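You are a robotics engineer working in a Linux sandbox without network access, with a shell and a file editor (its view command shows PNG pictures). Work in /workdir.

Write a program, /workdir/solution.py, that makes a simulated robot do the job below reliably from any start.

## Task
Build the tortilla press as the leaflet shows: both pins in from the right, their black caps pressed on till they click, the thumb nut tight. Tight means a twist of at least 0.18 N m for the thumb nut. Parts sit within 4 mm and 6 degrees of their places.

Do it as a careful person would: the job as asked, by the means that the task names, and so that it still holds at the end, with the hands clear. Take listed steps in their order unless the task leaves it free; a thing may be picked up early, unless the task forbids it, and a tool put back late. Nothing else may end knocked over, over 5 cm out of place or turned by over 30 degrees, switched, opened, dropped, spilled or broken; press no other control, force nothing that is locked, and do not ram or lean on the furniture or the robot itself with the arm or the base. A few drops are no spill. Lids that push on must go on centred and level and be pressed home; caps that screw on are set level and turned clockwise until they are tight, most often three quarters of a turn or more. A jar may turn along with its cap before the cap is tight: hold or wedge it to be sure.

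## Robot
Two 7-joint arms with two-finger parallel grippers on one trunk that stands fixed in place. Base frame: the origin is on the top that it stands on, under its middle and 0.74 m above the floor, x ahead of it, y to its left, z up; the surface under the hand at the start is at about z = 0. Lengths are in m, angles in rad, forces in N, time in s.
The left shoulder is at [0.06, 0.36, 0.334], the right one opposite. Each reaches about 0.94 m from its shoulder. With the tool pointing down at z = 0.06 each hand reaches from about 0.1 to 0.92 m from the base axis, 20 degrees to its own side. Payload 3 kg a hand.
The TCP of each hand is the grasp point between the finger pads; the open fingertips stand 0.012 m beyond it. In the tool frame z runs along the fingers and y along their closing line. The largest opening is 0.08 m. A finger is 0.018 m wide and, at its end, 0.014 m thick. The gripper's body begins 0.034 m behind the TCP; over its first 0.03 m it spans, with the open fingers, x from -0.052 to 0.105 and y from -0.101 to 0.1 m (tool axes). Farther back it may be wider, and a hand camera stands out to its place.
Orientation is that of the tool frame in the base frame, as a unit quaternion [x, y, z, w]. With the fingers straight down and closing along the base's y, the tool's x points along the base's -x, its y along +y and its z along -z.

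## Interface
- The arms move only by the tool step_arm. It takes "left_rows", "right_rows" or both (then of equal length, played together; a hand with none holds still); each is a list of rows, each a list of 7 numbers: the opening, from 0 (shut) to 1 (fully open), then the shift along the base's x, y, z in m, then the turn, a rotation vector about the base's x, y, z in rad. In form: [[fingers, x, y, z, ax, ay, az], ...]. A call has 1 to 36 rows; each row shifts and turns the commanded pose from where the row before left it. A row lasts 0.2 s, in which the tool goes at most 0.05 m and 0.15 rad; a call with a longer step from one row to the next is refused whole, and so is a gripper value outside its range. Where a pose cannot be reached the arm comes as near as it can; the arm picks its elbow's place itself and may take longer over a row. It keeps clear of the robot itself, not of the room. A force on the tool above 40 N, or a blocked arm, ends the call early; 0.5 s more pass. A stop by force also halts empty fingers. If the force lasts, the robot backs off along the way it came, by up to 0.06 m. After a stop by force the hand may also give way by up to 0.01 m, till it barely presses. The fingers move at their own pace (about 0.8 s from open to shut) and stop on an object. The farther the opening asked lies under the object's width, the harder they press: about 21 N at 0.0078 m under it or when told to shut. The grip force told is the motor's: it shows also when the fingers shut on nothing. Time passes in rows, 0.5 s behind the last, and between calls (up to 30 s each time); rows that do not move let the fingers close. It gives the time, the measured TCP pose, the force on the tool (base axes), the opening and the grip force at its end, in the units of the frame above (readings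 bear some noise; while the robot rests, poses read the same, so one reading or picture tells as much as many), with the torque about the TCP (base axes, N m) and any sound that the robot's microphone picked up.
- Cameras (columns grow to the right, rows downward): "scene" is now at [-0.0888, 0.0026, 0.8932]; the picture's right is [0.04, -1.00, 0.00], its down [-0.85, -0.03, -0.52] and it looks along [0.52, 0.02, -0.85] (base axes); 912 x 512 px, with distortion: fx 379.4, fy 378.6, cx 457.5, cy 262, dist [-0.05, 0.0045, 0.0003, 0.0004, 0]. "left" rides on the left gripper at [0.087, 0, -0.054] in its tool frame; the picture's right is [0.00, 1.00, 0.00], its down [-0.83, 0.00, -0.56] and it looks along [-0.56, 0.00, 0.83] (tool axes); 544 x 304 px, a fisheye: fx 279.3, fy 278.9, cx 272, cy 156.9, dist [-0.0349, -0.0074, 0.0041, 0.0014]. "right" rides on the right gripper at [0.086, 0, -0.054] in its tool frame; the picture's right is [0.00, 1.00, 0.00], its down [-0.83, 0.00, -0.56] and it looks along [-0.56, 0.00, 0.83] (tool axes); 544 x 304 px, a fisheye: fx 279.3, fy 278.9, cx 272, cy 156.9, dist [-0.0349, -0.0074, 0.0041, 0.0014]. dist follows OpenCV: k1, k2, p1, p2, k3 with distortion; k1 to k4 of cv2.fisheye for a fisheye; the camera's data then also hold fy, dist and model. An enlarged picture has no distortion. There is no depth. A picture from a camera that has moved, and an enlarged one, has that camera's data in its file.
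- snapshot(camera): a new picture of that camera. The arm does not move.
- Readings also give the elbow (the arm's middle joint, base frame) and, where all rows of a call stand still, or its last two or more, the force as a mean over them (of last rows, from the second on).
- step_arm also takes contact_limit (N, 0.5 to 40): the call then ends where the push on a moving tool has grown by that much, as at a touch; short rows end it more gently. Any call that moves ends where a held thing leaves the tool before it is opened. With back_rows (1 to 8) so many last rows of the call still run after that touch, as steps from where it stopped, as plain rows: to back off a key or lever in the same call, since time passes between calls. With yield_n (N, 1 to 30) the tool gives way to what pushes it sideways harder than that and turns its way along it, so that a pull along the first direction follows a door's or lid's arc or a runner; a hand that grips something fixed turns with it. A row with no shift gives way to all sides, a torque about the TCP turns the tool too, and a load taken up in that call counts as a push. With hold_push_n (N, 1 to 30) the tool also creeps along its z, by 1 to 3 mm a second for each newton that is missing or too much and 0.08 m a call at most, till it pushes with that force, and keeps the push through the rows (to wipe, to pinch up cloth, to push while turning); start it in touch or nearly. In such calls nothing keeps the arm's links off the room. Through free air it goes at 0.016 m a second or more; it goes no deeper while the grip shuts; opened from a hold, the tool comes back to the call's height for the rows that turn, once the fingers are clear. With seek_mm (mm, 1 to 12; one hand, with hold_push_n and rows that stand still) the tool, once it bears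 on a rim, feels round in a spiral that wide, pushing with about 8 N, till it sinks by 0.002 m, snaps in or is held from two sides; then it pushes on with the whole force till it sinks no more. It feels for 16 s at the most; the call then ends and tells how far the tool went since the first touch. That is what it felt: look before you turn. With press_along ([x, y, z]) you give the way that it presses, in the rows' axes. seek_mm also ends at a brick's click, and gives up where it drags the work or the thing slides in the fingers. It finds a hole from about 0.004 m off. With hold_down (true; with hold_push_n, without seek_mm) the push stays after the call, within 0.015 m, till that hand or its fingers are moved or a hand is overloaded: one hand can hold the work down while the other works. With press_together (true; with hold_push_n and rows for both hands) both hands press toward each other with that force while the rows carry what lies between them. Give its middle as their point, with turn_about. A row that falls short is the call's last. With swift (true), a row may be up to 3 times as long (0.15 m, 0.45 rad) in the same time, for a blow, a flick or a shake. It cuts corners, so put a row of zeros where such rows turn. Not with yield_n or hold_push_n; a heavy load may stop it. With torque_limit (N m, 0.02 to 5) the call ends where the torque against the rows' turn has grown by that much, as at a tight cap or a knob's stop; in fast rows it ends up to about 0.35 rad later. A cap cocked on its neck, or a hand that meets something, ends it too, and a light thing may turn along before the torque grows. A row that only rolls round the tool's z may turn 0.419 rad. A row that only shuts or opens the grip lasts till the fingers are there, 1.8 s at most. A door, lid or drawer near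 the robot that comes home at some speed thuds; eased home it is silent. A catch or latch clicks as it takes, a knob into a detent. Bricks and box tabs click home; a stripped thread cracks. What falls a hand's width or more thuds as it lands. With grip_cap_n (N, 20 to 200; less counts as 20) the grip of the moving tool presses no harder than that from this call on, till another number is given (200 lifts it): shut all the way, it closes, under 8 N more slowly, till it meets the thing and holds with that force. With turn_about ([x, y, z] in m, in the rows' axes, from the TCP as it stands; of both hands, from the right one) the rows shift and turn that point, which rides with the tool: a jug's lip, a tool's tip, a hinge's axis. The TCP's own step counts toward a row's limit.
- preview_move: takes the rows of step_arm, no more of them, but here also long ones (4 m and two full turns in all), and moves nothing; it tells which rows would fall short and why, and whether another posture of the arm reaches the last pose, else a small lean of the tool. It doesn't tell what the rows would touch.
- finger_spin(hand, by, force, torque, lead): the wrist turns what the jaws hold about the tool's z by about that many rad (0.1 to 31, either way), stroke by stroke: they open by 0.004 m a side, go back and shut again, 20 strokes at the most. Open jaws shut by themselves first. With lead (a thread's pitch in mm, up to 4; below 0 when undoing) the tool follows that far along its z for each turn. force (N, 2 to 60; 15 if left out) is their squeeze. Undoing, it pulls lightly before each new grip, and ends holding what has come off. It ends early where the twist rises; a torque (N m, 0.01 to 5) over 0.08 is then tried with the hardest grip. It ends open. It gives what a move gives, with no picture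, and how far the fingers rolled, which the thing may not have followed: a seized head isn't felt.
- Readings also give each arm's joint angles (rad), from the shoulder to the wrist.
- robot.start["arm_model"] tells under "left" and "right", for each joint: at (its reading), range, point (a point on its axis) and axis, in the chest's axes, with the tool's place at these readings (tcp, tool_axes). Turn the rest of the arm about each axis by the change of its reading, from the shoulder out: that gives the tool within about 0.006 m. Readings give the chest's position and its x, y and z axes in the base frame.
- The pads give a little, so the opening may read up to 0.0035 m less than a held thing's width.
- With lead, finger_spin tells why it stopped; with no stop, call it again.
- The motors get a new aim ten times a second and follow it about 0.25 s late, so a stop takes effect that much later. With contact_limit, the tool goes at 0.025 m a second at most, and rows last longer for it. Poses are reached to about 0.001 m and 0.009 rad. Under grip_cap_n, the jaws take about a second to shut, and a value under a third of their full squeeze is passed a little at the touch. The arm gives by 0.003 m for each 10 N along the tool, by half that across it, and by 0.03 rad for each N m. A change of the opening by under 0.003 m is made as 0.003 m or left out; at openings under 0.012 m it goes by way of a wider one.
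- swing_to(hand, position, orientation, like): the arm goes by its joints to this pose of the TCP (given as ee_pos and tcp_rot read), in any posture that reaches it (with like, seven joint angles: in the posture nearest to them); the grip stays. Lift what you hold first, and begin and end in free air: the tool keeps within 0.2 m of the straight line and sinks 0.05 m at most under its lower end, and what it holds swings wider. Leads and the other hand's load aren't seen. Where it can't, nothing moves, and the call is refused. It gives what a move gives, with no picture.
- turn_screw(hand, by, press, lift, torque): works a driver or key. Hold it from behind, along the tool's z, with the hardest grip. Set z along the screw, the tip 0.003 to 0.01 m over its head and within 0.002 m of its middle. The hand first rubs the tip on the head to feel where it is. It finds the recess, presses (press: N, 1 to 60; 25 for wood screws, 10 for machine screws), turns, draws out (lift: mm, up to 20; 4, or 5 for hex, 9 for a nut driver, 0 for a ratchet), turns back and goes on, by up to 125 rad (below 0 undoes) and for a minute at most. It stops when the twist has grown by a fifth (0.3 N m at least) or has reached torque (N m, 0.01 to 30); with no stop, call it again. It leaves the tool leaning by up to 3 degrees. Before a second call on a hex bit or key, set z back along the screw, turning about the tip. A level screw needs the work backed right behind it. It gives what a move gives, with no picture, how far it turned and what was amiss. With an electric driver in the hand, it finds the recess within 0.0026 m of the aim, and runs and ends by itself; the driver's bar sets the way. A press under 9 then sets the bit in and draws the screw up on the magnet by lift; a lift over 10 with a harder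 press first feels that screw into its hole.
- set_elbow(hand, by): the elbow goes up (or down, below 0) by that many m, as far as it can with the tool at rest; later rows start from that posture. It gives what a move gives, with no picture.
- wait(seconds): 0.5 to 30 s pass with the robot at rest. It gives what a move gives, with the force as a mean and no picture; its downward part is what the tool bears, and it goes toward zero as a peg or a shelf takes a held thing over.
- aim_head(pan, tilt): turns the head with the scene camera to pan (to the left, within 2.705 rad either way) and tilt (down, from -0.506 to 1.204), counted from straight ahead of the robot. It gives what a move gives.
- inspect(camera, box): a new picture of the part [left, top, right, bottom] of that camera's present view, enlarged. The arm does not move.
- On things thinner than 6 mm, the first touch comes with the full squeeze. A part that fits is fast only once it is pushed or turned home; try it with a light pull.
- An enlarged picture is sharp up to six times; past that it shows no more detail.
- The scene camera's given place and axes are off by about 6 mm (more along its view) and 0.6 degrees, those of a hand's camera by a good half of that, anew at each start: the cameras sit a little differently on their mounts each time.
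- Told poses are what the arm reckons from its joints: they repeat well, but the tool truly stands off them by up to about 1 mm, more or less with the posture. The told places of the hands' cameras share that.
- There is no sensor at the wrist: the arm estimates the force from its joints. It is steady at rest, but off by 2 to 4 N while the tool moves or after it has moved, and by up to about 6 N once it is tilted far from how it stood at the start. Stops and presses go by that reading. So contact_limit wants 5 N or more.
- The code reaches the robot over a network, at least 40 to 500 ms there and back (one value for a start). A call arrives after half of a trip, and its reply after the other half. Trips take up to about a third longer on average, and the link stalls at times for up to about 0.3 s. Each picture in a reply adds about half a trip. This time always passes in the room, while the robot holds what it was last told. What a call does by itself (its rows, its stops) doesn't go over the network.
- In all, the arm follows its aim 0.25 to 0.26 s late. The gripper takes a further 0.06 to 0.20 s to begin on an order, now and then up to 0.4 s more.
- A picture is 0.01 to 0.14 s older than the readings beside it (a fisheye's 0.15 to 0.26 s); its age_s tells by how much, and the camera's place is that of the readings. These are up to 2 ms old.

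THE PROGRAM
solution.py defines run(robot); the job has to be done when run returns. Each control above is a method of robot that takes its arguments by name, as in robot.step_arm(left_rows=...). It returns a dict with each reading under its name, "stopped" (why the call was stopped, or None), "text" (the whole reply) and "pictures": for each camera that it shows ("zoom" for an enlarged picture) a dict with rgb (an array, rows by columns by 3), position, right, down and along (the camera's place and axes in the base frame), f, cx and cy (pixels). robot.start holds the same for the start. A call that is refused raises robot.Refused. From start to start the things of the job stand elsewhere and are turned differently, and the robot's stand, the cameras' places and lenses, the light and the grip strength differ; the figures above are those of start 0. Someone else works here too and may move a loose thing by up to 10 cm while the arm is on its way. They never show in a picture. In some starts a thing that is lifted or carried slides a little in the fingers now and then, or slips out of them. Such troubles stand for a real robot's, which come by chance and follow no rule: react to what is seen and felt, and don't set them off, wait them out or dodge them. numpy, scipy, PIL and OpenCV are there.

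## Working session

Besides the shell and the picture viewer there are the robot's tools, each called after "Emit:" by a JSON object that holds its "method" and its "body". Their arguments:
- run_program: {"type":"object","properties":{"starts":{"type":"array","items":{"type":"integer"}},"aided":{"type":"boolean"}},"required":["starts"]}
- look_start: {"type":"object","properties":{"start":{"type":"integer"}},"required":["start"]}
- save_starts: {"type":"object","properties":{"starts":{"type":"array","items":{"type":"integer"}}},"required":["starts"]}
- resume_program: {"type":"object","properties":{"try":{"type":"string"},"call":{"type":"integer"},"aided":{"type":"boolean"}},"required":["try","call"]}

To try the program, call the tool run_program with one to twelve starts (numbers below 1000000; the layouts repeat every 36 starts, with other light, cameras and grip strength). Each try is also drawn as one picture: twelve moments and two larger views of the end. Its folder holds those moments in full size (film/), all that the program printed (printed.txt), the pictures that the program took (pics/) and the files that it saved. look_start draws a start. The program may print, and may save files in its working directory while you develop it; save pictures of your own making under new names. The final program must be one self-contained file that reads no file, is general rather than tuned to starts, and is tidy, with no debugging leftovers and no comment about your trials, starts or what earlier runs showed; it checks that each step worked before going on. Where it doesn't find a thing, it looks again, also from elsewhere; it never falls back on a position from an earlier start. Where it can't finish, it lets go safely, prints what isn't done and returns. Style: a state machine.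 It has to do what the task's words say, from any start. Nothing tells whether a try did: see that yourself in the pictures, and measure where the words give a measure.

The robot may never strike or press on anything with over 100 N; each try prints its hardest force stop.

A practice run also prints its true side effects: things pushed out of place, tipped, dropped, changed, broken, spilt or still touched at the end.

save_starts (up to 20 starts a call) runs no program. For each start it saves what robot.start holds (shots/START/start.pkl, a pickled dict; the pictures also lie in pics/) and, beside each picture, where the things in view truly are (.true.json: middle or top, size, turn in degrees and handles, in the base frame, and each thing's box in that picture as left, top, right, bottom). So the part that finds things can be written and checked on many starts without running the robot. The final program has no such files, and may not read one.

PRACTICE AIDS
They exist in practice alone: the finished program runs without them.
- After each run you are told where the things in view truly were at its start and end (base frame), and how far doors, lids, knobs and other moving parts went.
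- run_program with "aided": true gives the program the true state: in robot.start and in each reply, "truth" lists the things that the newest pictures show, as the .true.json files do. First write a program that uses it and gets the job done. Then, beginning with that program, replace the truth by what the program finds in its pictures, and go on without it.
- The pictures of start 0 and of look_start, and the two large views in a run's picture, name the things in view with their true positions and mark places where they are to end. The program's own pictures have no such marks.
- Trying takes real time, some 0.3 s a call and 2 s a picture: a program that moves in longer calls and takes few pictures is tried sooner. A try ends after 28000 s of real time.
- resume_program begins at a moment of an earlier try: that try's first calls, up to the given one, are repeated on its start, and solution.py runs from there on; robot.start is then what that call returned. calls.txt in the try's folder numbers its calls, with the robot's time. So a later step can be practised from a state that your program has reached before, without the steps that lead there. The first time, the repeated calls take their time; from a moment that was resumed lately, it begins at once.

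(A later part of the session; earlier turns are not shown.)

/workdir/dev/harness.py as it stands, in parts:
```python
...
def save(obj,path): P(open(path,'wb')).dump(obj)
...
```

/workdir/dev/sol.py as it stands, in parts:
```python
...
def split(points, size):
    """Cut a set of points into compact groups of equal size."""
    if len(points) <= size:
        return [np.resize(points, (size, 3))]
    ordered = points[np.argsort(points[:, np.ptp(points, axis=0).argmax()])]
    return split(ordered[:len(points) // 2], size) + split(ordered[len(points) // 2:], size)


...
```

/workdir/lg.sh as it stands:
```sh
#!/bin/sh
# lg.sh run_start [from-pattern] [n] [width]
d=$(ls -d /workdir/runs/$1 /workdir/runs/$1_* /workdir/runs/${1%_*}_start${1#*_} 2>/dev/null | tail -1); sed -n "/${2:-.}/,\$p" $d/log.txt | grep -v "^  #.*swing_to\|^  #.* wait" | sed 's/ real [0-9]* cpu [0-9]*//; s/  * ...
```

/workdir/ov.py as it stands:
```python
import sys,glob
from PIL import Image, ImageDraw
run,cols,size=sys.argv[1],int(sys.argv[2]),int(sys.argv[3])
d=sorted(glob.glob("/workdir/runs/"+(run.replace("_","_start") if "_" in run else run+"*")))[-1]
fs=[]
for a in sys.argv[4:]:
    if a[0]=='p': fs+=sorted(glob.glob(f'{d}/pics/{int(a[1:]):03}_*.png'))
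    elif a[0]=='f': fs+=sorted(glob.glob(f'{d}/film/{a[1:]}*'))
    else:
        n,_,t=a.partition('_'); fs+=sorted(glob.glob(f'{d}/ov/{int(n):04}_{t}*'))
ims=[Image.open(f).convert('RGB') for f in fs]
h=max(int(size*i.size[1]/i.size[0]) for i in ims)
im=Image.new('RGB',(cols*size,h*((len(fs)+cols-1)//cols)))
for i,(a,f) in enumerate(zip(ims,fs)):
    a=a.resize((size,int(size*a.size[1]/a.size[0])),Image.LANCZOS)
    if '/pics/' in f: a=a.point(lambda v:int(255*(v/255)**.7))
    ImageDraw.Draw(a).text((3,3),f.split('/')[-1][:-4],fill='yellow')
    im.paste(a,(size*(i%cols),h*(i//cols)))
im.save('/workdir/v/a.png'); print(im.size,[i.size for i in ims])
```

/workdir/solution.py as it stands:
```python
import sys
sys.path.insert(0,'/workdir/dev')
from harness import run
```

```bash
cd /workdir; cat src/30_fit.py; sed -n '/^def stand_to_see\|^def hunt\|^def seek(/,$p' src/80_survey.py
```

```text
# ---------------------------------------------------------------- fitting models to pictures

class Estimate:
    """A pose that a fit may adjust, with what was believed about it beforehand."""

    def __init__(self, pose=None, shape=None, shift=1.0, rotation=1.0):
        self.pose = np.eye(4) if pose is None else pose
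        self.shape, self.riders = shape, []
        self.believe(shift, rotation)

    def believe(self, shift, rotation, axes=np.eye(3)):
        """Take the present pose as known within these spreads along and about the axes."""
        scaled = np.kron(np.eye(2), axes) / np.r_[np.broadcast_to(shift, 3), np.broadcast_to(rotation, 3)]
        self.prior, self.info = self.pose, scaled @ scaled.T
        return self

    def move_to(self, pose):
        """Give it a new pose, and take along what rides on it."""
        for rider in self.riders:
            rider.pose = pose @ inverse(self.pose) @ rider.pose
        self.pose = pose

    @property
    def position(self):
        return self.pose[:3, 3]

    @property
    def solids(self):
        return self.shape.solids.moved(self.pose)


def told_pose(picture):
    axes = np.array([picture['right'], picture['down'], picture['along']]).T
    return frame(picture['position'], Rotation.from_matrix(axes).as_matrix())


class View:
    """An enlarged picture. `mount` corrects the camera's seat, `stance` the arm's reckoning;
    `white` is the camera's tone of the press base, `screen` the solids of the robot that may hide things."""

    def __init__(self, picture, camera, carrier, stance):
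        self.rgb = picture['rgb']
        self.told = frame((carrier @ camera.seat)[:3, 3], told_pose(picture)[:3, :3])
        self.f, self.centre = picture['f'], np.array([picture['cx'], picture['cy']]) - 0.5
        self.size = np.array(self.rgb.shape[1::-1])
        self.mount, self.white, self.stance, self.screen = camera.mount, camera.white, stance, Solids()

    @property
    def pose(self):
        seated = self.told @ self.mount.pose
        return frame(seated[:3, 3] + self.stance.position, self.stance.pose[:3, :3] @ seated[:3, :3])

    @property
    def eye(self):
        return self.pose[:3, 3]

    def project(self, points):
        pose = self.pose
        local = (points - pose[:3, 3]) @ pose[:3, :3]
        return self.f * local[..., :2] / np.maximum(local[..., 2:], 1e-3) + self.centre

    def contains(self, pixels, margin=2):
        return ((pixels > margin) & (pixels < self.size - 1 - margin)).all(-1)

    def rays(self, pixels):
        local = np.c_[(pixels - self.centre) / self.f, np.ones(len(pixels))]
        return unit(local @ self.pose[:3, :3].T)

    def on_level(self, pixels, height):
        rays = self.rays(pixels)
        return self.eye + rays * ((height - self.eye[2]) / np.minimum(rays[:, 2:], -1e-3))

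    def scale(self, point):
        """Pixels per metre at that point."""
        pose = self.pose
        return self.f / max((point - pose[:3, 3]) @ pose[:3, 2], 0.02)

    def colours(self, pixels, blur):
        """The picture at these pixels (a 2-D array of them), smoothed and lifted off black."""
        low = np.clip(pixels.min((0, 1)) - 3 * blur, 0, self.size - 2).astype(int)
        high = np.clip(pixels.max((0, 1)) + 3 * blur + 2, low + 2, self.size).astype(int)
        patch = self.rgb[low[1]:high[1], low[0]:high[0]].astype(np.float32)
        patch = cv2.GaussianBlur(patch, (4 * blur + 1,) * 2, blur)
        return cv2.remap(patch, (pixels - low).astype(np.float32), None, cv2.INTER_LINEAR,
                         borderMode=cv2.BORDER_REPLICATE) + BLACK_LEVEL


NEAREST = 30 * MM
Trace = namedtuple('Trace', 'points normals outer')


def trace(view, body, screen):
    """The edges of a body that the view shows: points in the body's frame, their
    normals in the picture, and which of them lie on the silhouette."""
    eye = view.eye
    local, tangents, outward = body.shape.outline(apply(inverse(body.pose), eye))
    points = apply(body.pose, local)
    pixels = view.project(points)
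    keep = np.flatnonzero(view.contains(pixels, 3) & (np.linalg.norm(points - eye, axis=1) > NEAREST))
    hiding = Solids.join([body.solids.grown(-0.15 * MM), screen])
    keep = keep[~hiding.hide(points[keep] + 0.4 * MM * unit(eye - points[keep]), eye)]
    points, pixels, axes = points[keep], pixels[keep], body.pose[:3, :3].T
    along = unit(view.project(points + 0.1 * MM * tangents[keep] @ axes) - pixels)
    normals = along[:, ::-1] * (1, -1)
    side = ((view.project(points + 0.1 * MM * outward[keep] @ axes) - pixels) * normals).sum(1)
    normals[side < 0] *= -1
    return Trace(local[keep], normals, outward[keep].any(1))


def find_edges(view, pixels, normals, reach):
    """Search along each normal for the likeliest edge: its offset in pixels and its strength (0 to 1)."""
    pitch = 1 if reach <= 14 else 2
    n = int(np.ceil(reach / pitch)) + 2
    offsets = np.arange(-n, n + 1) * pitch
    line = pixels[:, None] + offsets[None, :, None] * normals[:, None]
    aside = 2 * pitch * normals[:, None, ::-1] * (1, -1)
    profile = view.colours(np.concatenate([line - aside, line, line + aside]), pitch)
    profile = profile.reshape(3, len(pixels), -1, 3).sum(0) / 3
    change = (profile[:, 2:] - profile[:, :-2]) / profile.mean(1)[:, None] @ TONES
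    slope = np.sqrt(np.einsum('ijk,ijk->ij', change, change))
    before, here, after = slope[:, :-2], slope[:, 1:-1], slope[:, 2:]
    strength = here ** 2 / (here ** 2 + EDGE_CONTRAST ** 2) * ((here >= before) & (here > after))
    merit = strength * here ** 0.25 * np.exp(-0.5 * (offsets[2:-2] / (0.6 * reach)) ** 2)
    best = np.arange(len(pixels)), merit.argmax(1)
    bend = np.minimum(before[best] - 2 * here[best] + after[best], -1e-9)
    fraction = np.clip(0.5 * (before[best] - after[best]) / bend, -0.5, 0.5)
    return offsets[2:-2][best[1]] + pitch * fraction, strength[best]


TONES = np.array([[0.3, 0.5, 0.2], [1.5, -1.5, 0], [0, 1.5, -1.5]], np.float32).T
BLACK_LEVEL = 12
EDGE_CONTRAST = 0.06
EDGE_SPREAD = 0.5
EDGE_COUNT = 20
MODEL_SPREAD = 0.15 * MM
BEVEL = 0.2 * MM
PLAY = 0.5 * MM
Match = namedtuple('Match', 'view body')


def fit(matches, free, screen, reaches, steps=2):
    """Adjust the `free` estimates until the bodies' edges lie on those in the views.

    `reaches` are the shrinking search distances in metres. Some errors are shared by all edges of
    a body: its outline may be a little larger or smaller, and a rider has some play."""
    slots = {id(e): slice(6 * i, 6 * i + 6) for i, e in enumerate(free)}
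    bodies = list({id(m.body): m.body for m in matches}.values())
    for stage, reach in enumerate(reaches):
        if stage % 2 == 0:
            traces = [trace(view, body, Solids.join([screen, view.screen] + [b.solids for b in bodies if b is not body]))
                      for view, body in matches]
        for _ in range(steps):
            hessian, gradient = np.zeros((6 * len(free),) * 2), np.zeros(6 * len(free))
            for estimate in free:
                slot = slots[id(estimate)]
                hessian[slot, slot] += estimate.info
                gradient[slot] += estimate.info @ step_between(estimate.pose, estimate.prior)
            for (view, body), edges in zip(matches, traces):
                if len(edges.points) < 4:
                    continue
                camera = view.pose
                axes, eye = camera[:3, :3], camera[:3, 3]
                points = apply(body.pose, edges.points)
                local = (points - eye) @ axes
                flat = local[:, :2] / local[:, 2:]
                scale = view.f / np.median(local[:, 2])
                span = np.clip(reach * scale, 2.0, 60.0)
                offset, strength = find_edges(view, view.f * flat + view.centre, edges.normals, span)
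                weight = strength / (1 + (offset / max(0.3 * span, 0.8)) ** 2) ** 2
                weight *= min(1, EDGE_COUNT / max(weight.sum(), 1)) / max(EDGE_SPREAD, 0.08 * span, MODEL_SPREAD * scale) ** 2
                pull = view.f / local[:, 2:] * np.c_[edges.normals, -(edges.normals * flat).sum(1)]
                world = pull @ axes.T
                rows = np.zeros((len(points), len(gradient)))
                for mover in free:
                    if body is mover or body in mover.riders:
                        rows[:, slots[id(mover)]] = np.c_[world, cross(points - mover.position, world)]
                if id(view.stance) in slots:
                    rows[:, slots[id(view.stance)]] = -np.c_[world, cross(points - eye, world)]
                if id(view.mount) in slots:
                    rows[:, slots[id(view.mount)]] = -np.c_[pull, cross(local, pull)]
                play = PLAY * any(body in mover.riders for mover in free)
                shared = scale * np.c_[play * edges.normals, BEVEL * edges.outer]
                weighted = rows.T * weight
                weighted -= weighted @ shared @ np.linalg.solve(np.eye(3) + shared.T * weight @ shared, shared.T * weight)
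                hessian += weighted @ rows
                gradient += weighted @ offset
            change = np.linalg.solve(hessian, gradient)
            for estimate in free:
                estimate.move_to(nudged(estimate.pose, change[slots[id(estimate)]]))
def hunt(cell, kinds, views, low=TABLE[0], high=TABLE[1], looks=20):
    """Search the views for these things. While some are missing, look closely at what might be one of them, or
    else at what the views show least well; gives the kinds that stay missing."""
    world, search, visited = cell.world, Search(cell.world, views, low, high), cell.searched
    missing = search.find(kinds)
    if 0 < len(missing) < len(kinds):
        missing = search.find(missing)
    leads = search.leads
    for look in range(looks):
        if not missing:
            break
        lead = max((lead for lead in leads if lead.kind in missing), key=lambda lead: lead.score, default=None)
        if lead and lead.score > (FAINT if look % 2 else PLAIN):
            close = look_closely(cell, lead.position, lead.kind.radius + 0.03)
            if find_near(world, lead.kind, close, lead.position, 0.03, [lead.pose]):
                missing.remove(lead.kind)
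            leads = [other for other in leads if distance(other.pose, lead.pose) > 0.02]
        else:
            visited.append(blind_spot(world, views, low, high, visited))
            close = look_closely(cell, visited[-1], 0.11)
            search = Search(world, close, *region(visited[-1], 0.11))
            missing = search.find(missing)
            leads = leads + search.leads
        views = views + close
    cell.searched = visited if missing else []
    return missing


def seek(cell, thing):
    """Look afresh for a thing: where it was last known, round there, and all over the table."""
    world, kind, spot = cell.world, thing.kind, thing.position
    world.things.remove(thing)
    views = look_closely(cell, spot, kind.radius + 0.05)
    if resight(world, thing, views) and thing.score - world.distrust(thing) > LIKELY:
        world.things.append(thing)
    elif not find_near(world, kind, views, spot, 0.05):
        views += scene_views(cell)
        if hunt(cell, [kind], views, *region(spot, 0.15), looks=5) and not find_near(world, kind, views, spot, 0.14):
            hunt(cell, [kind], views)


def seek_press(cell):
    """Make sure that the press stands where it's believed to, and else find it again."""
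    world, base = cell.world, cell.world.base
    cell.park()
    if register(world, [], witness(cell)) < PLAIN:
        bare = World()
        low, high = region(base.position, 0.12)
        if Search(bare, scene_views(cell, low - 0.1, high + 0.1), low, high).find([BASE], FAINT):
            raise Trouble('the press is not to be seen')
        turns = [bare.base.pose, bare.base.pose @ HALF_TURNS[2]]
        base.move_to(max(turns, key=lambda pose: pose[:3, 0] @ base.pose[:3, 0]))
```

```bash
cd /workdir; sed -n '/^def look_closely/,/^def hunt/p' src/80_survey.py | head -70; for s in 79 82 85; do echo "--- $s"; ./lg.sh 046_$s "INJECT" 400 170 | grep "INJECT\|PRINT\|find \|plan \|resight" | head -42; done
```

```text
def look_closely(cell, spot, half):
    """Two views of a patch of the table by a hand's camera, from different sides; failing that, the scene camera's."""
    arm, views = cell.arms_for(spot)[0], []
    arm.other.park()
    for _ in range(2):
        if any(arm.stand_to_see(spot, range_, earlier=views) for range_ in (0.16 + half, 0.15, 0.34)):
            views.append(arm.look(patch(spot, (half, half), spot[2] + np.array([-0.02, 0.02])), standpoint()))
    return views or scene_views(cell, spot[:2] - half, spot[:2] + half)


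def find_near(world, kind, views, spot, reach, tips=()):
    """Look for such a thing near a spot, lying flat or else leaning; tells whether it was found."""
    searches = [Search(world, views, *region(spot, reach + 0.4 * kind.radius * leaning), leaning=leaning, tips=tips)
                for leaning in (False, True)]
    return (any(not search.find([kind]) for search in searches)
            or not searches[kind in RODS].admit((LIKELY + PLAIN) / 2))


def hunt(cell, kinds, views, low=TABLE[0], high=TABLE[1], looks=20):
--- 79
INJECT drop long pin [587. 209.2 82.9]
PRINT Trouble: injected long pin
PRINT The long pin is not seen in its place
 resight long pin True 0.55 d [2. -2. 0.7] [2.2 -0. 0.4] at [589.1 207.3 15.5] [-0. 1. 0.04]
 find 3s MISSING ['long pin'] leads long pin 0.59 [589 207 15] long pin 0.49 [588 220 17] long pin 0.31 [620 288 23]
 find 8s MISSING ['long pin'] leads long pin 0.59 [587 209 9] long pin 0.49 [587 221 10] long pin 0.47 [587 204 10]
 plan long pin [587.2 209. 9.3] 14s left 5.2 g 1.5 (1, 1, 90, 0) pick 0.7/2 place 1.0/0 [425. -210. 14.6]
 resight long pin True 0.74 d [0.2 -1.4 -0.3] [-1.9 0. -0.6] at [587.4 207.6 9. ] [0. 1. -0.]
 resight long pin True 0.78 d [-0.1 -0.1 -0. ] [-0. 0. 0.1] at [587.4 207.5 9. ] [0. 1. -0.]
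INJECT drop long pin [464.2 -168.5 73.3]
PRINT Trouble: injected long pin
 resight long pin True 0.52 d [2.6 0.7 -0.1] [0.1 -0.3 0. ] at [466.8 -167.7 35. ] [0.98 0.18 0. ]
 find 1s MISSING ['long pin'] leads long pin 0.39 [439 -171 12] long pin 0.34 [619 290 22]
 find 4s MISSING ['long pin'] leads long pin 0.47 [469 -166 24] long pin 0.45 [479 -164 21] long pin 0.45 [467 -166 19]
 find 16s MISSING ['long pin'] leads long pin 0.53 [548 -244 35] long pin 0.42 [481 -100 8] long pin 0.37 [436 -173 21]
 find 1s MISSING ['long pin'] leads long pin 0.26 [548 -244 35] long pin 0.22 [620 288 22]
 find 11s MISSING ['long pin'] leads long pin 0.40 [586 -220 33] long pin 0.37 [551 -228 32] long pin 0.36 [591 -189 11]
 find 0s MISSING ['long pin'] leads long pin 0.22 [620 288 22]
 find 5s MISSING ['long pin'] leads long pin 0.51 [470 -167 22] long pin 0.48 [466 -167 22] long pin 0.48 [479 -165 22]
 find 2s MISSING ['long pin'] leads long pin 0.49 [453 -170 24] long pin 0.43 [433 -175 23] long pin 0.32 [456 -352 11]
 find 1s MISSING ['long pin'] leads long pin 0.39 [454 -170 25] long pin 0.36 [433 -173 16] long pin 0.22 [620 288 22]
 find 7s MISSING ['long pin'] leads long pin 0.49 [469 -166 24] long pin 0.45 [485 -164 22] long pin 0.44 [477 -165 24]
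 find 3s MISSING ['long pin'] leads long pin 0.45 [621 289 22] long pin 0.33 [497 -96 8] long pin 0.31 [569 -116 65]
 find 12s MISSING ['long pin'] leads long pin 0.61 [468 -167 27] long pin 0.41 [481 -100 8] long pin 0.37 [434 -173 22]
 find 33s MISSING ['long pin'] leads long pin 0.61 [470 -168 22] long pin 0.52 [477 -167 22] long pin 0.48 [481 -166 22]
 plan long pin [469.6 -168.2 21.7] 1s right 2.0 g 0.2 (0, 1, 260, 0) pick 0.5/20 place 1.2/10 
 resight long pin True 0.68 d [-0.9 0.5 1.1] [-0.1 0.8 -0.6] at [468.7 -167.8 22.7] [0.97 0.18 0.16]
 resight long pin True 0.69 d [-0.3 -0.1 -0.5] [0.1 -0.4 -0.1] at [468.5 -167.8 22.2] [0.97 0.17 0.17]
PRINT Trouble: the right hand fell short: None
PRINT Trouble: the right hand fell short: None
 resight long pin False 0.77 d [0. 0. 0.] [0. 0. 0.] at [582.5 205. 47.2] [-0. 0.96 -0.29]
 find 1s MISSING ['long pin'] leads long pin 0.36 [581 210 37] long pin 0.35 [577 241 32] long pin 0.30 [620 288 23]
 find 6s MISSING ['long pin'] leads long pin 0.43 [584 202 24] long pin 0.40 [582 201 37] long pin 0.37 [577 209 13]
 find 7s MISSING ['long pin'] leads long pin 0.48 [585 191 28] long pin 0.38 [577 230 32] long pin 0.30 [620 288 23]
 find 4s MISSING ['long pin'] leads long pin 0.52 [589 201 13] long pin 0.31 [620 288 22]
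 find 2s MISSING ['long pin'] leads long pin 0.45 [583 202 30] long pin 0.36 [588 201 10] long pin 0.29 [619 289 22]
 find 9s MISSING ['long pin'] leads long pin 0.48 [585 205 10] long pin 0.47 [582 191 41] long pin 0.46 [584 204 24]
 find 4s MISSING ['long pin'] leads long pin 0.45 [520 308 21] long pin 0.40 [520 328 20] long pin 0.39 [485 276 27]
 find 1s MISSING ['long pin'] leads long pin 0.31 [619 289 23] long pin 0.31 [519 299 16] long pin 0.30 [520 324 18]
 find 6s MISSING ['long pin'] leads long pin 0.37 [573 242 34] long pin 0.36 [573 246 34] long pin 0.36 [571 253 34]
 find 3s MISSING ['long pin'] leads long pin 0.31 [620 287 23] long pin 0.30 [626 146 67]
 find 7s MISSING ['long pin'] leads long pin 0.48 [585 191 28] long pin 0.39 [577 231 31] long pin 0.30 [620 288 23]
--- 82
INJECT drop long pin [585.7 205.7 83.7]
PRINT Trouble: injected long pin
PRINT The long pin is not seen in its place
 resight long pin False 0.84 d [0. 0. 0.] [0. 0. 0.] at [585.6 204.8 14.5] [-0.01 1. 0. ]
 find 3s MISSING ['long pin'] leads long pin 0.54 [612 202 17] long pin 0.39 [629 289 22] long pin 0.34 [621 236 15]
 find 6s MISSING ['long pin'] leads long pin 0.56 [613 203 11] long pin 0.48 [615 208 11] long pin 0.46 [616 214 11]
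 plan long pin [613.3 202.5 10.6] 3s left 1.7 g 0.6 (0, 1, 90, 0) pick 0.5/3 place 0.6/0 
 resight long pin True 0.54 d [-0.7 0.2 0.8] [-0.1 0. -0.3] at [612.6 202.7 11.4] [0.26 0.97 0.05]
 resight long pin True 0.61 d [0.3 -0.9 -2.1] [-2.7 0.8 -0.6] at [612.9 201.8 9.2] [0.27 0.96 -0. ]
 plan cap [656.3 -221.5 14.9] 12s right 4.9 g 0.7 (0, 1, 0, 0) pick 0.3/0 place 0.5/0 [430. -35. 60.7]
 plan cap [614.3 -319.6 14.9] 23s right 4.9 g 0.7 (0, 1, 0, 0) pick 0.3/0 place 0.5/0 [430. -35. 60.7]
 resight cap True 0.88 d [0.2 -0.1 0.1] [-0. -0. -0.] at [614.5 -319.8 15. ] [-0. 0. 1.]
 resight cap True 0.89 d [-0.1 0.1 0.1] [-0. -0. 0.] at [614.5 -319.6 15.1] [-0. 0. 1.]
 plan cap [430. -35.1 61.6] 2s right 2.7 g 0.5 (0, 1, 310, 0) pick 1.5/50 place 0.6/40 
 resight cap True 0.99 d [-0.7 -0.7 0.2] [-0.2 -0.2 0. ] at [429.3 -35.8 61.8] [0. 0. 1.]
 resight cap True 0.99 d [0.3 0.9 -0.2] [0. -0. 0.] at [429.6 -34.9 61.6] [-0. 0. 1.]
 plan dowel [414.7 178.5 23.9] 7s left 1.2 g 0.7 (0, 1, 0, 0) pick 0.3/0 place 0.1/0 
 resight dowel True 0.93 d [0.5 0.4 0. ] [0. 0. -0.] at [415.1 178.9 24. ] [0. -0. 1.]
 resight dowel True 0.92 d [-0. -0. 0.1] [0. 0. -0.] at [415.1 178.8 24.1] [0. -0. 1.]
 plan dowel [318.6 226.9 8.2] 20s right 5.7 g 0.8 (0, 1, 80, 0) pick 1.5/9 place 1.6/80 [430. -40. 69.9]
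 resight dowel True 0.82 d [1.3 0.5 -3.2] [-0. 0.8 -0.8] at [319.9 227.5 5. ] [-1. -0.05 0. ]
 resight dowel True 0.81 d [0.1 -0.1 -0. ] [0. -0. -0.] at [320. 227.4 5. ] [-1. -0.05 -0. ]
 plan dowel [430. -39.4 72.8] 7s right 1.1 g 0.4 (0, 1, 0, 0) pick 0.2/0 place 0.6/0 
 resight dowel True 0.93 d [0.9 1.4 -2.9] [0.2 -0. -0. ] at [430.9 -38. 69.9] [-0. 0. -1.]
 resight dowel True 0.93 d [0. -0. 0.1] [0. 0. -0.] at [430.9 -38. 70. ] [-0. 0. -1.]
 plan block [445.4 245.4 12.9] 3s left 1.3 g 0.6 (0, 1, 180, 0) pick 0.3/0 place 0.5/0 
 resight block True 0.93 d [0.4 -0.4 0.2] [-0. -0. 0.] at [445.8 245. 13.1] [-0. 0. 1.]
 resight block True 0.87 d [0.1 0.2 0.2] [-0. -0. -0.] at [445.9 245.2 13.3] [-0. 0. 1.]
 plan lever [508.6 284.3 16.9] 7s left 1.3 g 0.0 (0, 1, 0, 0) pick 0.6/0 place 0.6/0 
 resight lever True 0.84 d [-0.3 -1.1 0.1] [0. -0. 0.1] at [508.3 283.3 17. ] [-0. -0. 1.]
 resight lever True 0.91 d [0. -0.1 0. ] [-0. -0. 0.] at [508.3 283.1 17.1] [-0. 0. 1.]
INJECT drop lever [505.3 77.7 221.8]
PRINT Trouble: injected lever
PRINT The lever is not seen in its place
 resight lever False 0.91 d [0. 0. 0.] [0. 0. 0.] at [505.2 77.8 63.2] [-0. 0. 1.]
 find 3s MISSING ['lever'] leads lever 0.22 [461 123 9] lever 0.20 [528 118 69]
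 find 11s MISSING ['lever'] leads lever 0.37 [547 102 62] lever 0.33 [545 105 61] lever 0.31 [542 109 60]
 find 19s MISSING ['lever'] leads lever 0.33 [482 -70 52] lever 0.33 [454 -64 51] lever 0.30 [352 6 49]
 find 3s MISSING ['lever'] leads lever 0.26 [605 -63 68] lever 0.24 [565 -61 68] lever 0.21 [679 -94 17]
 find 7s MISSING ['lever'] leads lever 0.29 [301 41 19] lever 0.28 [409 -64 37] lever 0.28 [395 -70 12]
 find 8s MISSING ['lever'] leads lever 0.30 [513 122 37] lever 0.24 [690 198 34] lever 0.24 [684 184 34]
 find 5s MISSING ['lever'] leads lever 0.31 [609 -7 70] lever 0.26 [608 -3 50]
--- 85
INJECT drop left tall post [545.1 -107.4 129.6]
PRINT Trouble: injected left tall post
 resight tall post False 0.91 d [0. 0. 0.] [0. 0. 0.] at [545. -107.2 64.9] [-0. -0. 1.]
 find 2s MISSING ['tall post'] leads tall post 0.44 [537 -75 66] tall post 0.41 [535 -67 71] tall post 0.37 [537 -72 45]
 find 7s tall post 0.86 [535 -46 42] 
 plan tall post [535.2 -46. 42.2] 1s right 3.2 g 0.4 (0, 1, 310, 0) pick 0.9/40 place 1.9/50 
 resight tall post True 0.86 d [-0.5 -0.4 0.9] [-0.5 -0. -0.1] at [534.7 -46.4 43.1] [-0.1 1. 0. ]
 resight tall post True 0.91 d [0.1 0.2 -0.1] [0. 0. -0.] at [534.8 -46.2 43.1] [-0.1 1. 0. ]
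 plan tall post [564.9 -198.7 66.9] 1s right 0.7 g 0.0 (0, 1, 0, 0) pick 0.3/0 place 0.4/0 
 resight tall post True 1.01 d [0.2 0.3 0. ] [0. -0. 0.3] at [565. -198.4 66.9] [-0. -0. 1.]
 resight tall post True 1.01 d [0. -0. 0.1] [0. -0. -0.] at [565.1 -198.4 67. ] [-0. -0. 1.]
 plan short post [613. -250.8 37.9] 1s right 0.4 g 0.0 (1, 1, 0, 0) pick 0.2/0 place 0.2/0 
 resight short post True 0.97 d [0. 0.3 0. ] [0. -0. -0.] at [613. -250.5 37.9] [-0. -0. 1.]
 resight short post True 0.97 d [0. -0. 0.1] [0. -0. -0.] at [613.1 -250.6 38.1] [-0. -0. 1.]
INJECT drop left short post [629.3 -81.5 94.6]
PRINT Trouble: injected left short post
 resight short post True 0.87 d [0.4 0.4 0.2] [-0.1 -0.1 0.1] at [629.5 -80.7 32.2] [0. 0. 1.]
 plan short post [629.5 -80.7 32.2] 0s left 0.4 g 0.0 (1, 1, 0, 0) pick 0.2/0 place 0.2/0 
 resight short post True 0.76 d [-0.7 -0.1 -0.2] [0. -0. -0.2] at [628.9 -80.9 32. ] [0. -0. 1.]
 resight short post True 0.68 d [0. -0.1 0.1] [-0. -0. -0.1] at [628.9 -81. 32.1] [-0. 0. 1.]
 plan short post [456. -345.2 37.9] 0s right 0.5 g 0.0 (1, 1, 0, 0) pick 0.3/0 place 0.2/0 
 resight short post True 0.95 d [-0.3 -0.1 -0. ] [0. 0. -0.4] at [455.7 -345.3 37.9] [0. -0. 1.]
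 resight short post True 0.93 d [0.1 -0.1 0. ] [0. 0. 0.1] at [455.8 -345.4 37.9] [0. -0. 1.]
INJECT drop right short post [548.2 -216. 94.4]
PRINT Trouble: injected right short post
 resight short post True 0.92 d [-1.4 -0.3 0.1] [0.1 0.2 -0.3] at [547.8 -214.9 58. ] [0. -0. 1.]
 plan short post [547.8 -214.9 58. ] 0s right 0.2 g 0.0 (1, 1, 0, 0) pick 0.1/0 place 0.1/0 
 resight short post True 0.97 d [-0.6 0.2 -0.1] [0. 0. 0.4] at [547.2 -214.7 57.9] [0. -0. 1.]
 resight short post True 0.97 d [0. -0. 0.1] [0. 0. 0.1] at [547.2 -214.7 58. ] [0. -0. 1.]
 plan plate [418.7 -191.5 15.9] 1s right 2.9 g 0.5 (0, -1, 0, 0) pick 0.2/0 place 2.2/0 
 resight plate True 0.84 d [0.3 0.5 0.2] [0. -0. 0.] at [419. -191. 16.1] [-0. -0. 1.]
 resight plate True 0.87 d [-0.1 0. 0.2] [0. 0. -0.] at [418.9 -191. 16.3] [0. -0. 1.]
 plan long pin [613.6 287.7 22. ] 1s left 1.5 g 0.0 (0, 1, 280, 0) pick 0.2/10 place 1.3/10 
 resight long pin True 0.77 d [-0.3 0.1 0. ] [0. 0. 0.] at [613.3 287.8 22. ] [-0.05 1. 0. ]
 resight long pin True 0.79 d [-0. -0. -0.] [-0. -0. -0.] at [613.3 287.7 22. ] [-0.05 1. -0. ]
 plan cap [621.9 -176.6 14.9] 28s right 4.9 g 0.7 (0, 1, 0, 0) pick 0.3/0 place 0.3/0 [485. 5. 83.]
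 plan cap [648.3 -379.4 9. ] 1s right 1.3 g 0.6 (0, 1, 280, 0) pick 0.2/10 place 0.5/10 
 resight cap True 0.93 d [-0.3 -0.7 0.1] [-0.3 -0. -178.7] at [648. -380.1 9.1] [0.11 -0.99 -0. ]
 plan cap [648. -380.1 9.1] 1s right 1.2 g 0.6 (0, 1, 90, 0) pick 0.1/0 place 0.5/0 
 resight cap True 0.90 d [0.2 0.1 -0. ] [-0. -0. -0.1] at [648.2 -380. 9.1] [0.1 -0.99 -0. ]
 resight cap True 0.88 d [-0.2 0. 0.1] [-0. -0. -0.1] at [648.1 -379.9 9.2] [0.1 -0.99 -0. ]
 plan dowel [359.5 295.6 24. ] 13s left 2.2 g 0.7 (0, 1, 10, 0) pick 0.9/10 place 0.6/10 
```

```bash
cd /workdir; ls runs/046_start79/ov | grep -i "find\|see" | sed -n 14,60p | tr '\n' ' '; echo; grep -n "fell short" -B12 runs/046_start79/log.txt | cut -c1-170 | sed 's/  */ /g' | head -40; ls runs/046_start82/ov | tail -40 | head -12 | tr '\n' ' '; ./lg.sh 046_85 "INJECT drop pressure" 30 170 | grep -v "register\|confirm"
```

```text
0155_see.jpg 0157_see.jpg 0177_see.jpg 0179_see.jpg 0206_see.jpg 0208_see.jpg 0231_find0.jpg 0231_find1.jpg 0231_see.jpg 0235_see.jpg 0237_see.jpg 0253_find0.jpg 0253_find1.jpg 0253_see.jpg 0264_find0.jpg 0264_find1.jpg 0264_find2.jpg 0270_find0.jpg 0270_find1.jpg 0276_find0.jpg 0276_find1.jpg 0282_find0.jpg 0282_find1.jpg 0288_find0.jpg 0288_find1.jpg 0294_find0.jpg 0294_find1.jpg 0294_find2.jpg 0298_see.jpg 0300_see.jpg 0324_find0.jpg 0324_find1.jpg 0324_see.jpg 0335_find0.jpg 0335_find1.jpg 0335_find2.jpg 0341_find0.jpg 0341_find1.jpg 0347_find0.jpg 0347_find1.jpg 0353_find0.jpg 0353_find1.jpg 0359_find0.jpg 0359_find1.jpg 0365_find0.jpg 0365_find1.jpg 0365_find2.jpg 
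297- #301 t509 r 5r [ 9.4 1.7 -28.7] {'contact_limit': 8} -> [ 492.7 -163.7 31.9] F[-2.3 -0.7 0.8] w23.8 
298- #302 t510 r 1r [0. 0. 0.] -> [ 492.7 -163.7 31.9] F[-2.3 -0.7 0.7] w7.3 G23 
299- #303 t512 r 5r [ 0. 0. 44.] -> [ 493.2 -163.4 75.6] F[-0.6 -2. -1.8] w7.3 G23 
300-== #303 carry [long pin] real 816 cpu 179
301- load True 0.79 d [-0. -0.3 -0.1] [0. 0.1 0.1]
302- #305 t516 r swing_to -> [578. 59.9 177.8] F[-1.1 -2.5 -1.1] w7.0 G23 
303- #306 t518 r swing_to -> [582.1 225.8 87.7] F[-1. -2.8 0.4] w7.0 G23 
304-== #307 line_up [long pin] real 824 cpu 181
305- load True 0.84 d [-14.8 0.3 -12.8] [ 0. 21.2 0.1]
306- register 0.80 0/0 373/463 d [-1.1 0.6 -0.2] [ 0. -0. 0.] at [479.2 23.8 0. ] head [ 0.1 -0.1 -0.1]
307- confirm left short post 0.00 0.00/0.00/0.0 0.00/0.00/0.0 off [0. 0. 0.] [0. 0. 0.]
308- #310 t531 r 8r [ -0.6 -9.1 -50.1] -> [581.6 223.1 52.9] F[-1.4 14.8 20.6] w7.6 G23 
309:PRINT Trouble: the right hand fell short: None
310-== #310 recover [long pin] real 856 cpu 190
311- #311 t532 r 5r [ 0.8 2.6 35.1] -> [583.2 219.7 73.5] F[-2.2 -0.4 0.2] w7.3 G23 
312:PRINT Trouble: the right hand fell short: None
0787_find0.jpg 0787_find1.jpg 0795_find0.jpg 0795_find1.jpg 0803_find0.jpg 0803_find1.jpg 0811_find0.jpg 0811_find1.jpg 0817_find0.jpg 0817_find1.jpg 0825_find0.jpg 0825_find1.jpg INJECT drop pressure block [495. 85.7 156.9]
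 #434 t687 l 1r [0. 0. 0.] -> [495.2 85.1 167.9] F[0.3 2.1 0.9] w39.0 
 #435 t688 l 1r [0. 0. 0.] -> [495.1 85.2 169. ] F[0.6 2. 0.6] w0.0 G26 
PRINT Trouble: injected pressure block
== #435 recover [pressure block]
== #435 search [pressure block]
 resight block False 0.69 d [0. 0. 0.] [0. 0. 0.] at [495.3 85.2 80.8] [-0. -0. 1.]
 find 1s MISSING ['block'] leads block 0.28 [511 110 52] block 0.27 [519 115 46] block 0.26 [498 114 46]
 find 4s MISSING ['block'] leads block 0.40 [531 155 34] block 0.40 [532 156 32] block 0.38 [530 155 36]
 find 5s MISSING ['block'] leads block 0.62 [539 174 23] block 0.55 [538 165 24] block 0.51 [545 175 18]
 find 3s MISSING ['block'] leads block 0.51 [541 175 21] block 0.50 [540 174 23] block 0.44 [539 167 22]
 find 4s MISSING ['block'] leads block 0.50 [540 174 24] block 0.48 [547 174 19] block 0.47 [546 174 19]
 find 1s MISSING ['block'] leads block 0.28 [469 -56 55] block 0.25 [332 45 51] block 0.25 [397 46 39]
 find 1s MISSING ['block'] leads block 0.28 [607 41 52]
 find 4s MISSING ['block'] leads block 0.39 [465 116 34] block 0.36 [485 117 34] block 0.36 [449 116 35]
 find 6s MISSING ['block'] leads block 0.51 [540 174 13] block 0.48 [540 175 20] block 0.46 [549 178 37]
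 find 6s MISSING ['block'] leads block 0.62 [539 174 23] block 0.59 [538 166 23] block 0.51 [545 175 18]
 find 54s MISSING ['block'] leads block 0.57 [539 174 23] block 0.49 [540 182 23] block 0.44 [538 165 25]
== #486 choose [pressure block]
 plan block [539.2 173.8 22.8] 21s left 3.3 g 0.7 (0, 1, 0, -1) pick 0.3/0 place 0.5/0 askew 
== #486 approach [pressure block]
 #487 t804 l 1r [0. 0. 0.] -> [560.5 173.8 194.1] F[1.1 1.3 -0.2] w51.0 
 resight block False 0.57 d [0. 0. 0.] [0. 0. 0.] at [539.2 173.8 22.8] [-0.43 0.02 0.9 ]
PRINT Trouble: the pressure block is not where it was
== #490 recover [pressure block]
== #490 search [pressure block]
 resight block False 0.57 d [0. 0. 0.] [0. 0. 0.] at [539.2 173.8 22.8] [-0.43 0.02 0.9 ]
 find 1s MISSING ['block'] leads block 0.55 [540 162 19] block 0.50 [542 184 19] block 0.50 [534 173 36]
 find 8s MISSING ['block'] leads block 0.47 [542 171 11] block 0.44 [542 178 14] block 0.42 [543 192 15]
 find 3s MISSING ['block'] leads block 0.54 [547 175 14] block 0.51 [534 174 32] block 0.46 [541 175 12]
```

```bash
cd /workdir; cat > mo.py <<'E'
import sys,subprocess,shutil
from PIL import Image
cols,size=int(sys.argv[1]),int(sys.argv[2]); ims=[]
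for a in sys.argv[3:]:
    run,*fs=a.split(':')
    for f in fs:
        subprocess.run(['python3','/workdir/ov.py',run,'1',str(size),f],capture_output=True)
        i=Image.open('/workdir/v/a.png'); ims.append(i.crop((0,0,size,size)).copy())
im=Image.new('RGB',(cols*size,size*((len(ims)+cols-1)//cols)))
for k,i in enumerate(ims): im.paste(i,(size*(k%cols),size*(k//cols)))
im.save('/workdir/v/a.png')
E
ls runs/046_start82/ov | grep find | sed -n 3,12p | tr '\n' ' '; ls runs/046_start85/ov | grep "^04[4-9]" | tr '\n' ' '; ls runs/046_start81/ov | grep "^03[67]" | tr '\n' ' '
```

```text
0417_find0.jpg 0417_find1.jpg 0428_find0.jpg 0428_find1.jpg 0428_find2.jpg 0434_find0.jpg 0434_find1.jpg 0440_find0.jpg 0440_find1.jpg 0446_find0.jpg 0441_find0.jpg 0441_find1.jpg 0441_see.jpg 0452_find0.jpg 0452_find1.jpg 0452_find2.jpg 0458_find0.jpg 0458_find1.jpg 0466_find0.jpg 0466_find1.jpg 0472_find0.jpg 0472_find1.jpg 0480_find0.jpg 0480_find1.jpg 0486_find0.jpg 0486_find1.jpg 0486_find2.jpg 0490_see.jpg 0496_find0.jpg 0496_find1.jpg 0496_see.jpg 0360_load.jpg 0369_find0.jpg 0369_find1.jpg 0369_see.jpg 
```

```bash
cd /workdir; python3 mo.py 4 400 046_82:417_find0:417_find1 046_85:458_find0:458_find1 046_81:369_find0:369_find1 046_79:231_find0:253_find0:253_find1:307_load:324_find0:324_find1
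```

```text
(no output)
```

View /workdir/v/a.png

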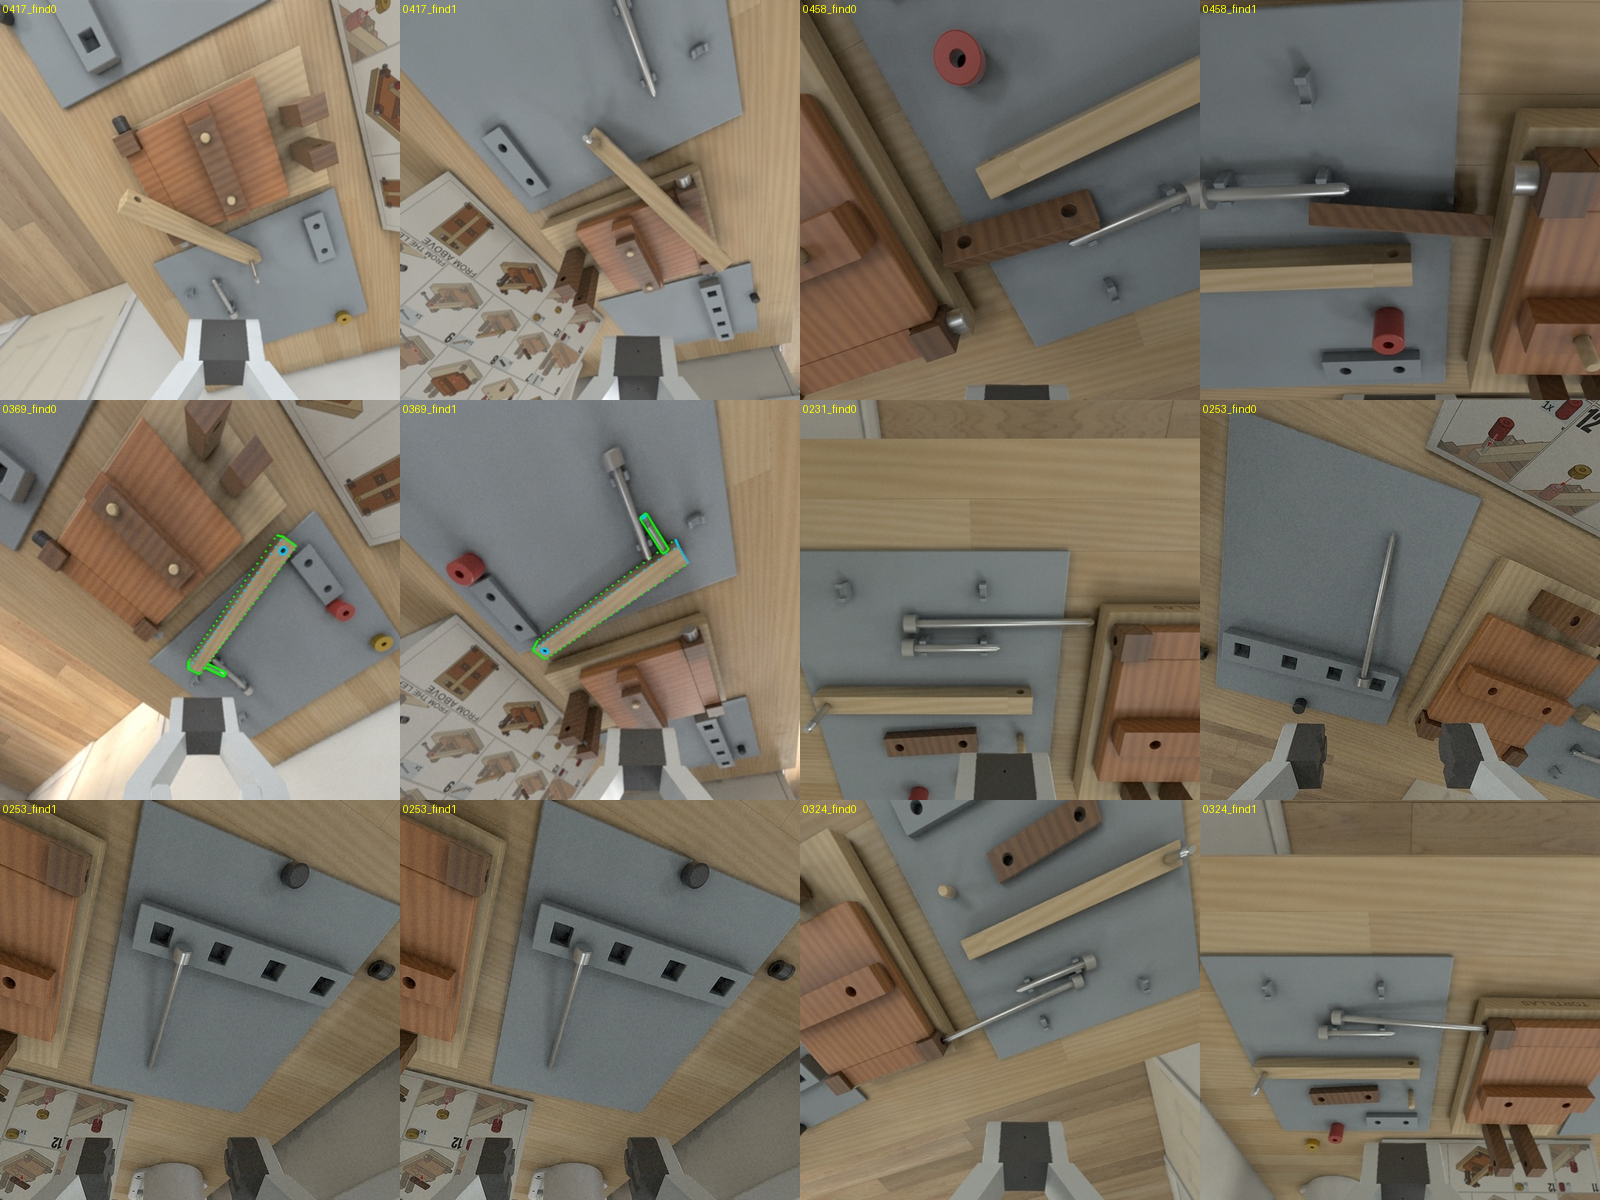

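```bash
cd /workdir/dev; cat t82.py t83.py; grep -n "fits/" harness.py | cut -c1-260; grep -n "^def load" -A12 harness.py; ls ../runs/046_start78/fits | grep -v load | tr '\n' ' ' | cut -c1-1200
```

```text
from harness import *
import harness, dv
def test(run,n,kind,spot,reach=0.14,ims=[]):
    world,views,low,high,kinds,k=load(f'/workdir/runs/{run}/fits/{n:04}_find.pkl'); world.things[k:]=[]
    lo,hi=region(np.array(spot),reach); t=time.time()
    s=Search(world,views,lo,hi,leaning=True); m=s.find([kind])
    print(run,n,len(views),'views',len(s.charts),'charts',low,high,'%.0fs'%(time.time()-t),'found' if not m else 'MISSING',[(round(t.score,2),mm(t.position).tolist(),t.pose[:3,2].round(2).tolist()) for t in world.things[k:]],'leads',[(round(t.score,2),mm(t.position).round().tolist()) for t in sorted(s.leads,key=lambda t:-t.score)[:4]],flush=True)
    best=(world.things[k:] or sorted(s.leads,key=lambda t:-t.score))[:1]
    return [overlay(v,best,Solids()) for v in (choose_views(views,best[0],Solids())[-2:] if best else [])]
if __name__=='__main__':
    ims=[]
    for n in (321,333,341,349): ims+=test('045_start74',n,LONG_PIN,(0.585,0.176))
    for n in (397,408): ims+=test('045_start76',n,LEVER,(0.486,0.024))
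    dv.sheet(ims,'/workdir/v/a.png',4,400)
from harness import *
import harness, dv, sol
wrap(); harness.ROBOT=type('R',(),{'n':0})
sol.Search.find=sol.Search.find
def test(run,n,ck,kind,spot):
    world,views,low,high,kinds,k=load(f'/workdir/runs/{run}/fits/{n:04}_find.pkl'); world.things[k:]=[]
    CFG['keep']=0
    print(find_near(world,kind,views,np.array(spot),0.05)); t=world.things[-1]
    print([np.round(support(t,[v],world.solids(t),MM),2) for v in choose_views(views,t,Solids())])
    job,_=load(glob.glob(f'/workdir/runs/{run}/ck/{ck:04}_search*')[0]); job.part.pose=t.pose
    p=sol.plan_move(job.cell,job.part,job.goal()); 
    if p: print(p.grasp.width, p.grasp.tool.round(3), p.site.pose.round(3))
os.chdir('/tmp')
test('045_start74',333,304,LONG_PIN,(0.585,0.176))
test('045_start76',397,391,LEVER,(0.486,0.024))
52:        if CFG.get('keep'): os.makedirs('fits',exist_ok=True); save(a,f'fits/{ROBOT.n:04}_{tag}.pkl')
42:def load(path,robot=None):
43-    u=U(open(path,'rb')); u.robot=robot; return u.load()
44-def save(obj,path): P(open(path,'wb')).dump(obj)
45-ROBOT=None; N=[0]
46-def picture(tag,view,bodies,screen):
47-    N[0]+=1; os.makedirs('ov',exist_ok=True)
48-    cv2.imwrite(f'ov/{ROBOT.n if ROBOT else 0:04}_{tag}.jpg',overlay(view,bodies,screen)[...,::-1])
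49-def wrap():
50-    r0,s0,g0,c0,p0=sol.resight,sol.sight_load,sol.register,sol.confirm,sol.plan_move
51-    def keep(tag,*a):
52-        if CFG.get('keep'): os.makedirs('fits',exist_ok=True); save(a,f'fits/{ROBOT.n:04}_{tag}.pkl')
53-    def resight(world,thing,views):
54-        keep('see',world,thing,views); b=thing.pose; ok=r0(world,thing,views)
0013_find.pkl 0053_find.pkl 0059_find.pkl 0067_find.pkl 0075_find.pkl 0081_find.pkl 0089_find.pkl 0097_find.pkl 0103_find.pkl 0112_find.pkl 0121_find.pkl 0130_find.pkl 0138_find.pkl 0146_find.pkl 0152_find.pkl 0160_find.pkl 0164_see.pkl 0166_see.pkl 0174_reg.pkl 0177_reg.pkl 0183_conf.pkl 0183_reg.pkl 0187_see.pkl 0189_see.pkl 0197_reg.pkl 0200_reg.pkl 0205_conf.pkl 0205_reg.pkl 0211_see.pkl 0213_see.pkl 0221_reg.pkl 0224_reg.pkl 0230_conf.pkl 0230_reg.pkl 0236_see.pkl 0238_see.pkl 0253_see.pkl 0255_see.pkl 0264_reg.pkl 0267_reg.pkl 0273_conf.pkl 0273_reg.pkl 0277_see.pkl 0279_see.pkl 0287_reg.pkl 0290_reg.pkl 0299_conf.pkl 0299_reg.pkl 0305_see.pkl 0307_see.pkl 0320_find.pkl 0320_see.pkl 0331_find.pkl 0337_find.pkl 0341_see.pkl 0343_see.pkl 0352_conf.pkl 0352_reg.pkl 0356_conf.pkl 0356_reg.pkl 0360_conf.pkl 0360_reg.pkl 0366_find.pkl 0366_see.pkl 0370_see.pkl 0372_see.pkl 0390_see.pkl 0396_find.pkl 0396_see.pkl 0400_see.pkl 0402_see.pkl 0407_see.pkl 0409_see.pkl 0419_conf.pkl 0419_reg.pkl 0422_conf.pkl 0422_reg.pkl 0425_conf.pkl 0425_reg.pkl 0444_find.pkl 0444_see.pkl 0455_find.pkl 0461_find.pkl 0467_find.pkl 0473_find.pkl 0479_find.pkl 0485_find.pkl 0489_see.pkl 0495_find.pkl 049
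```

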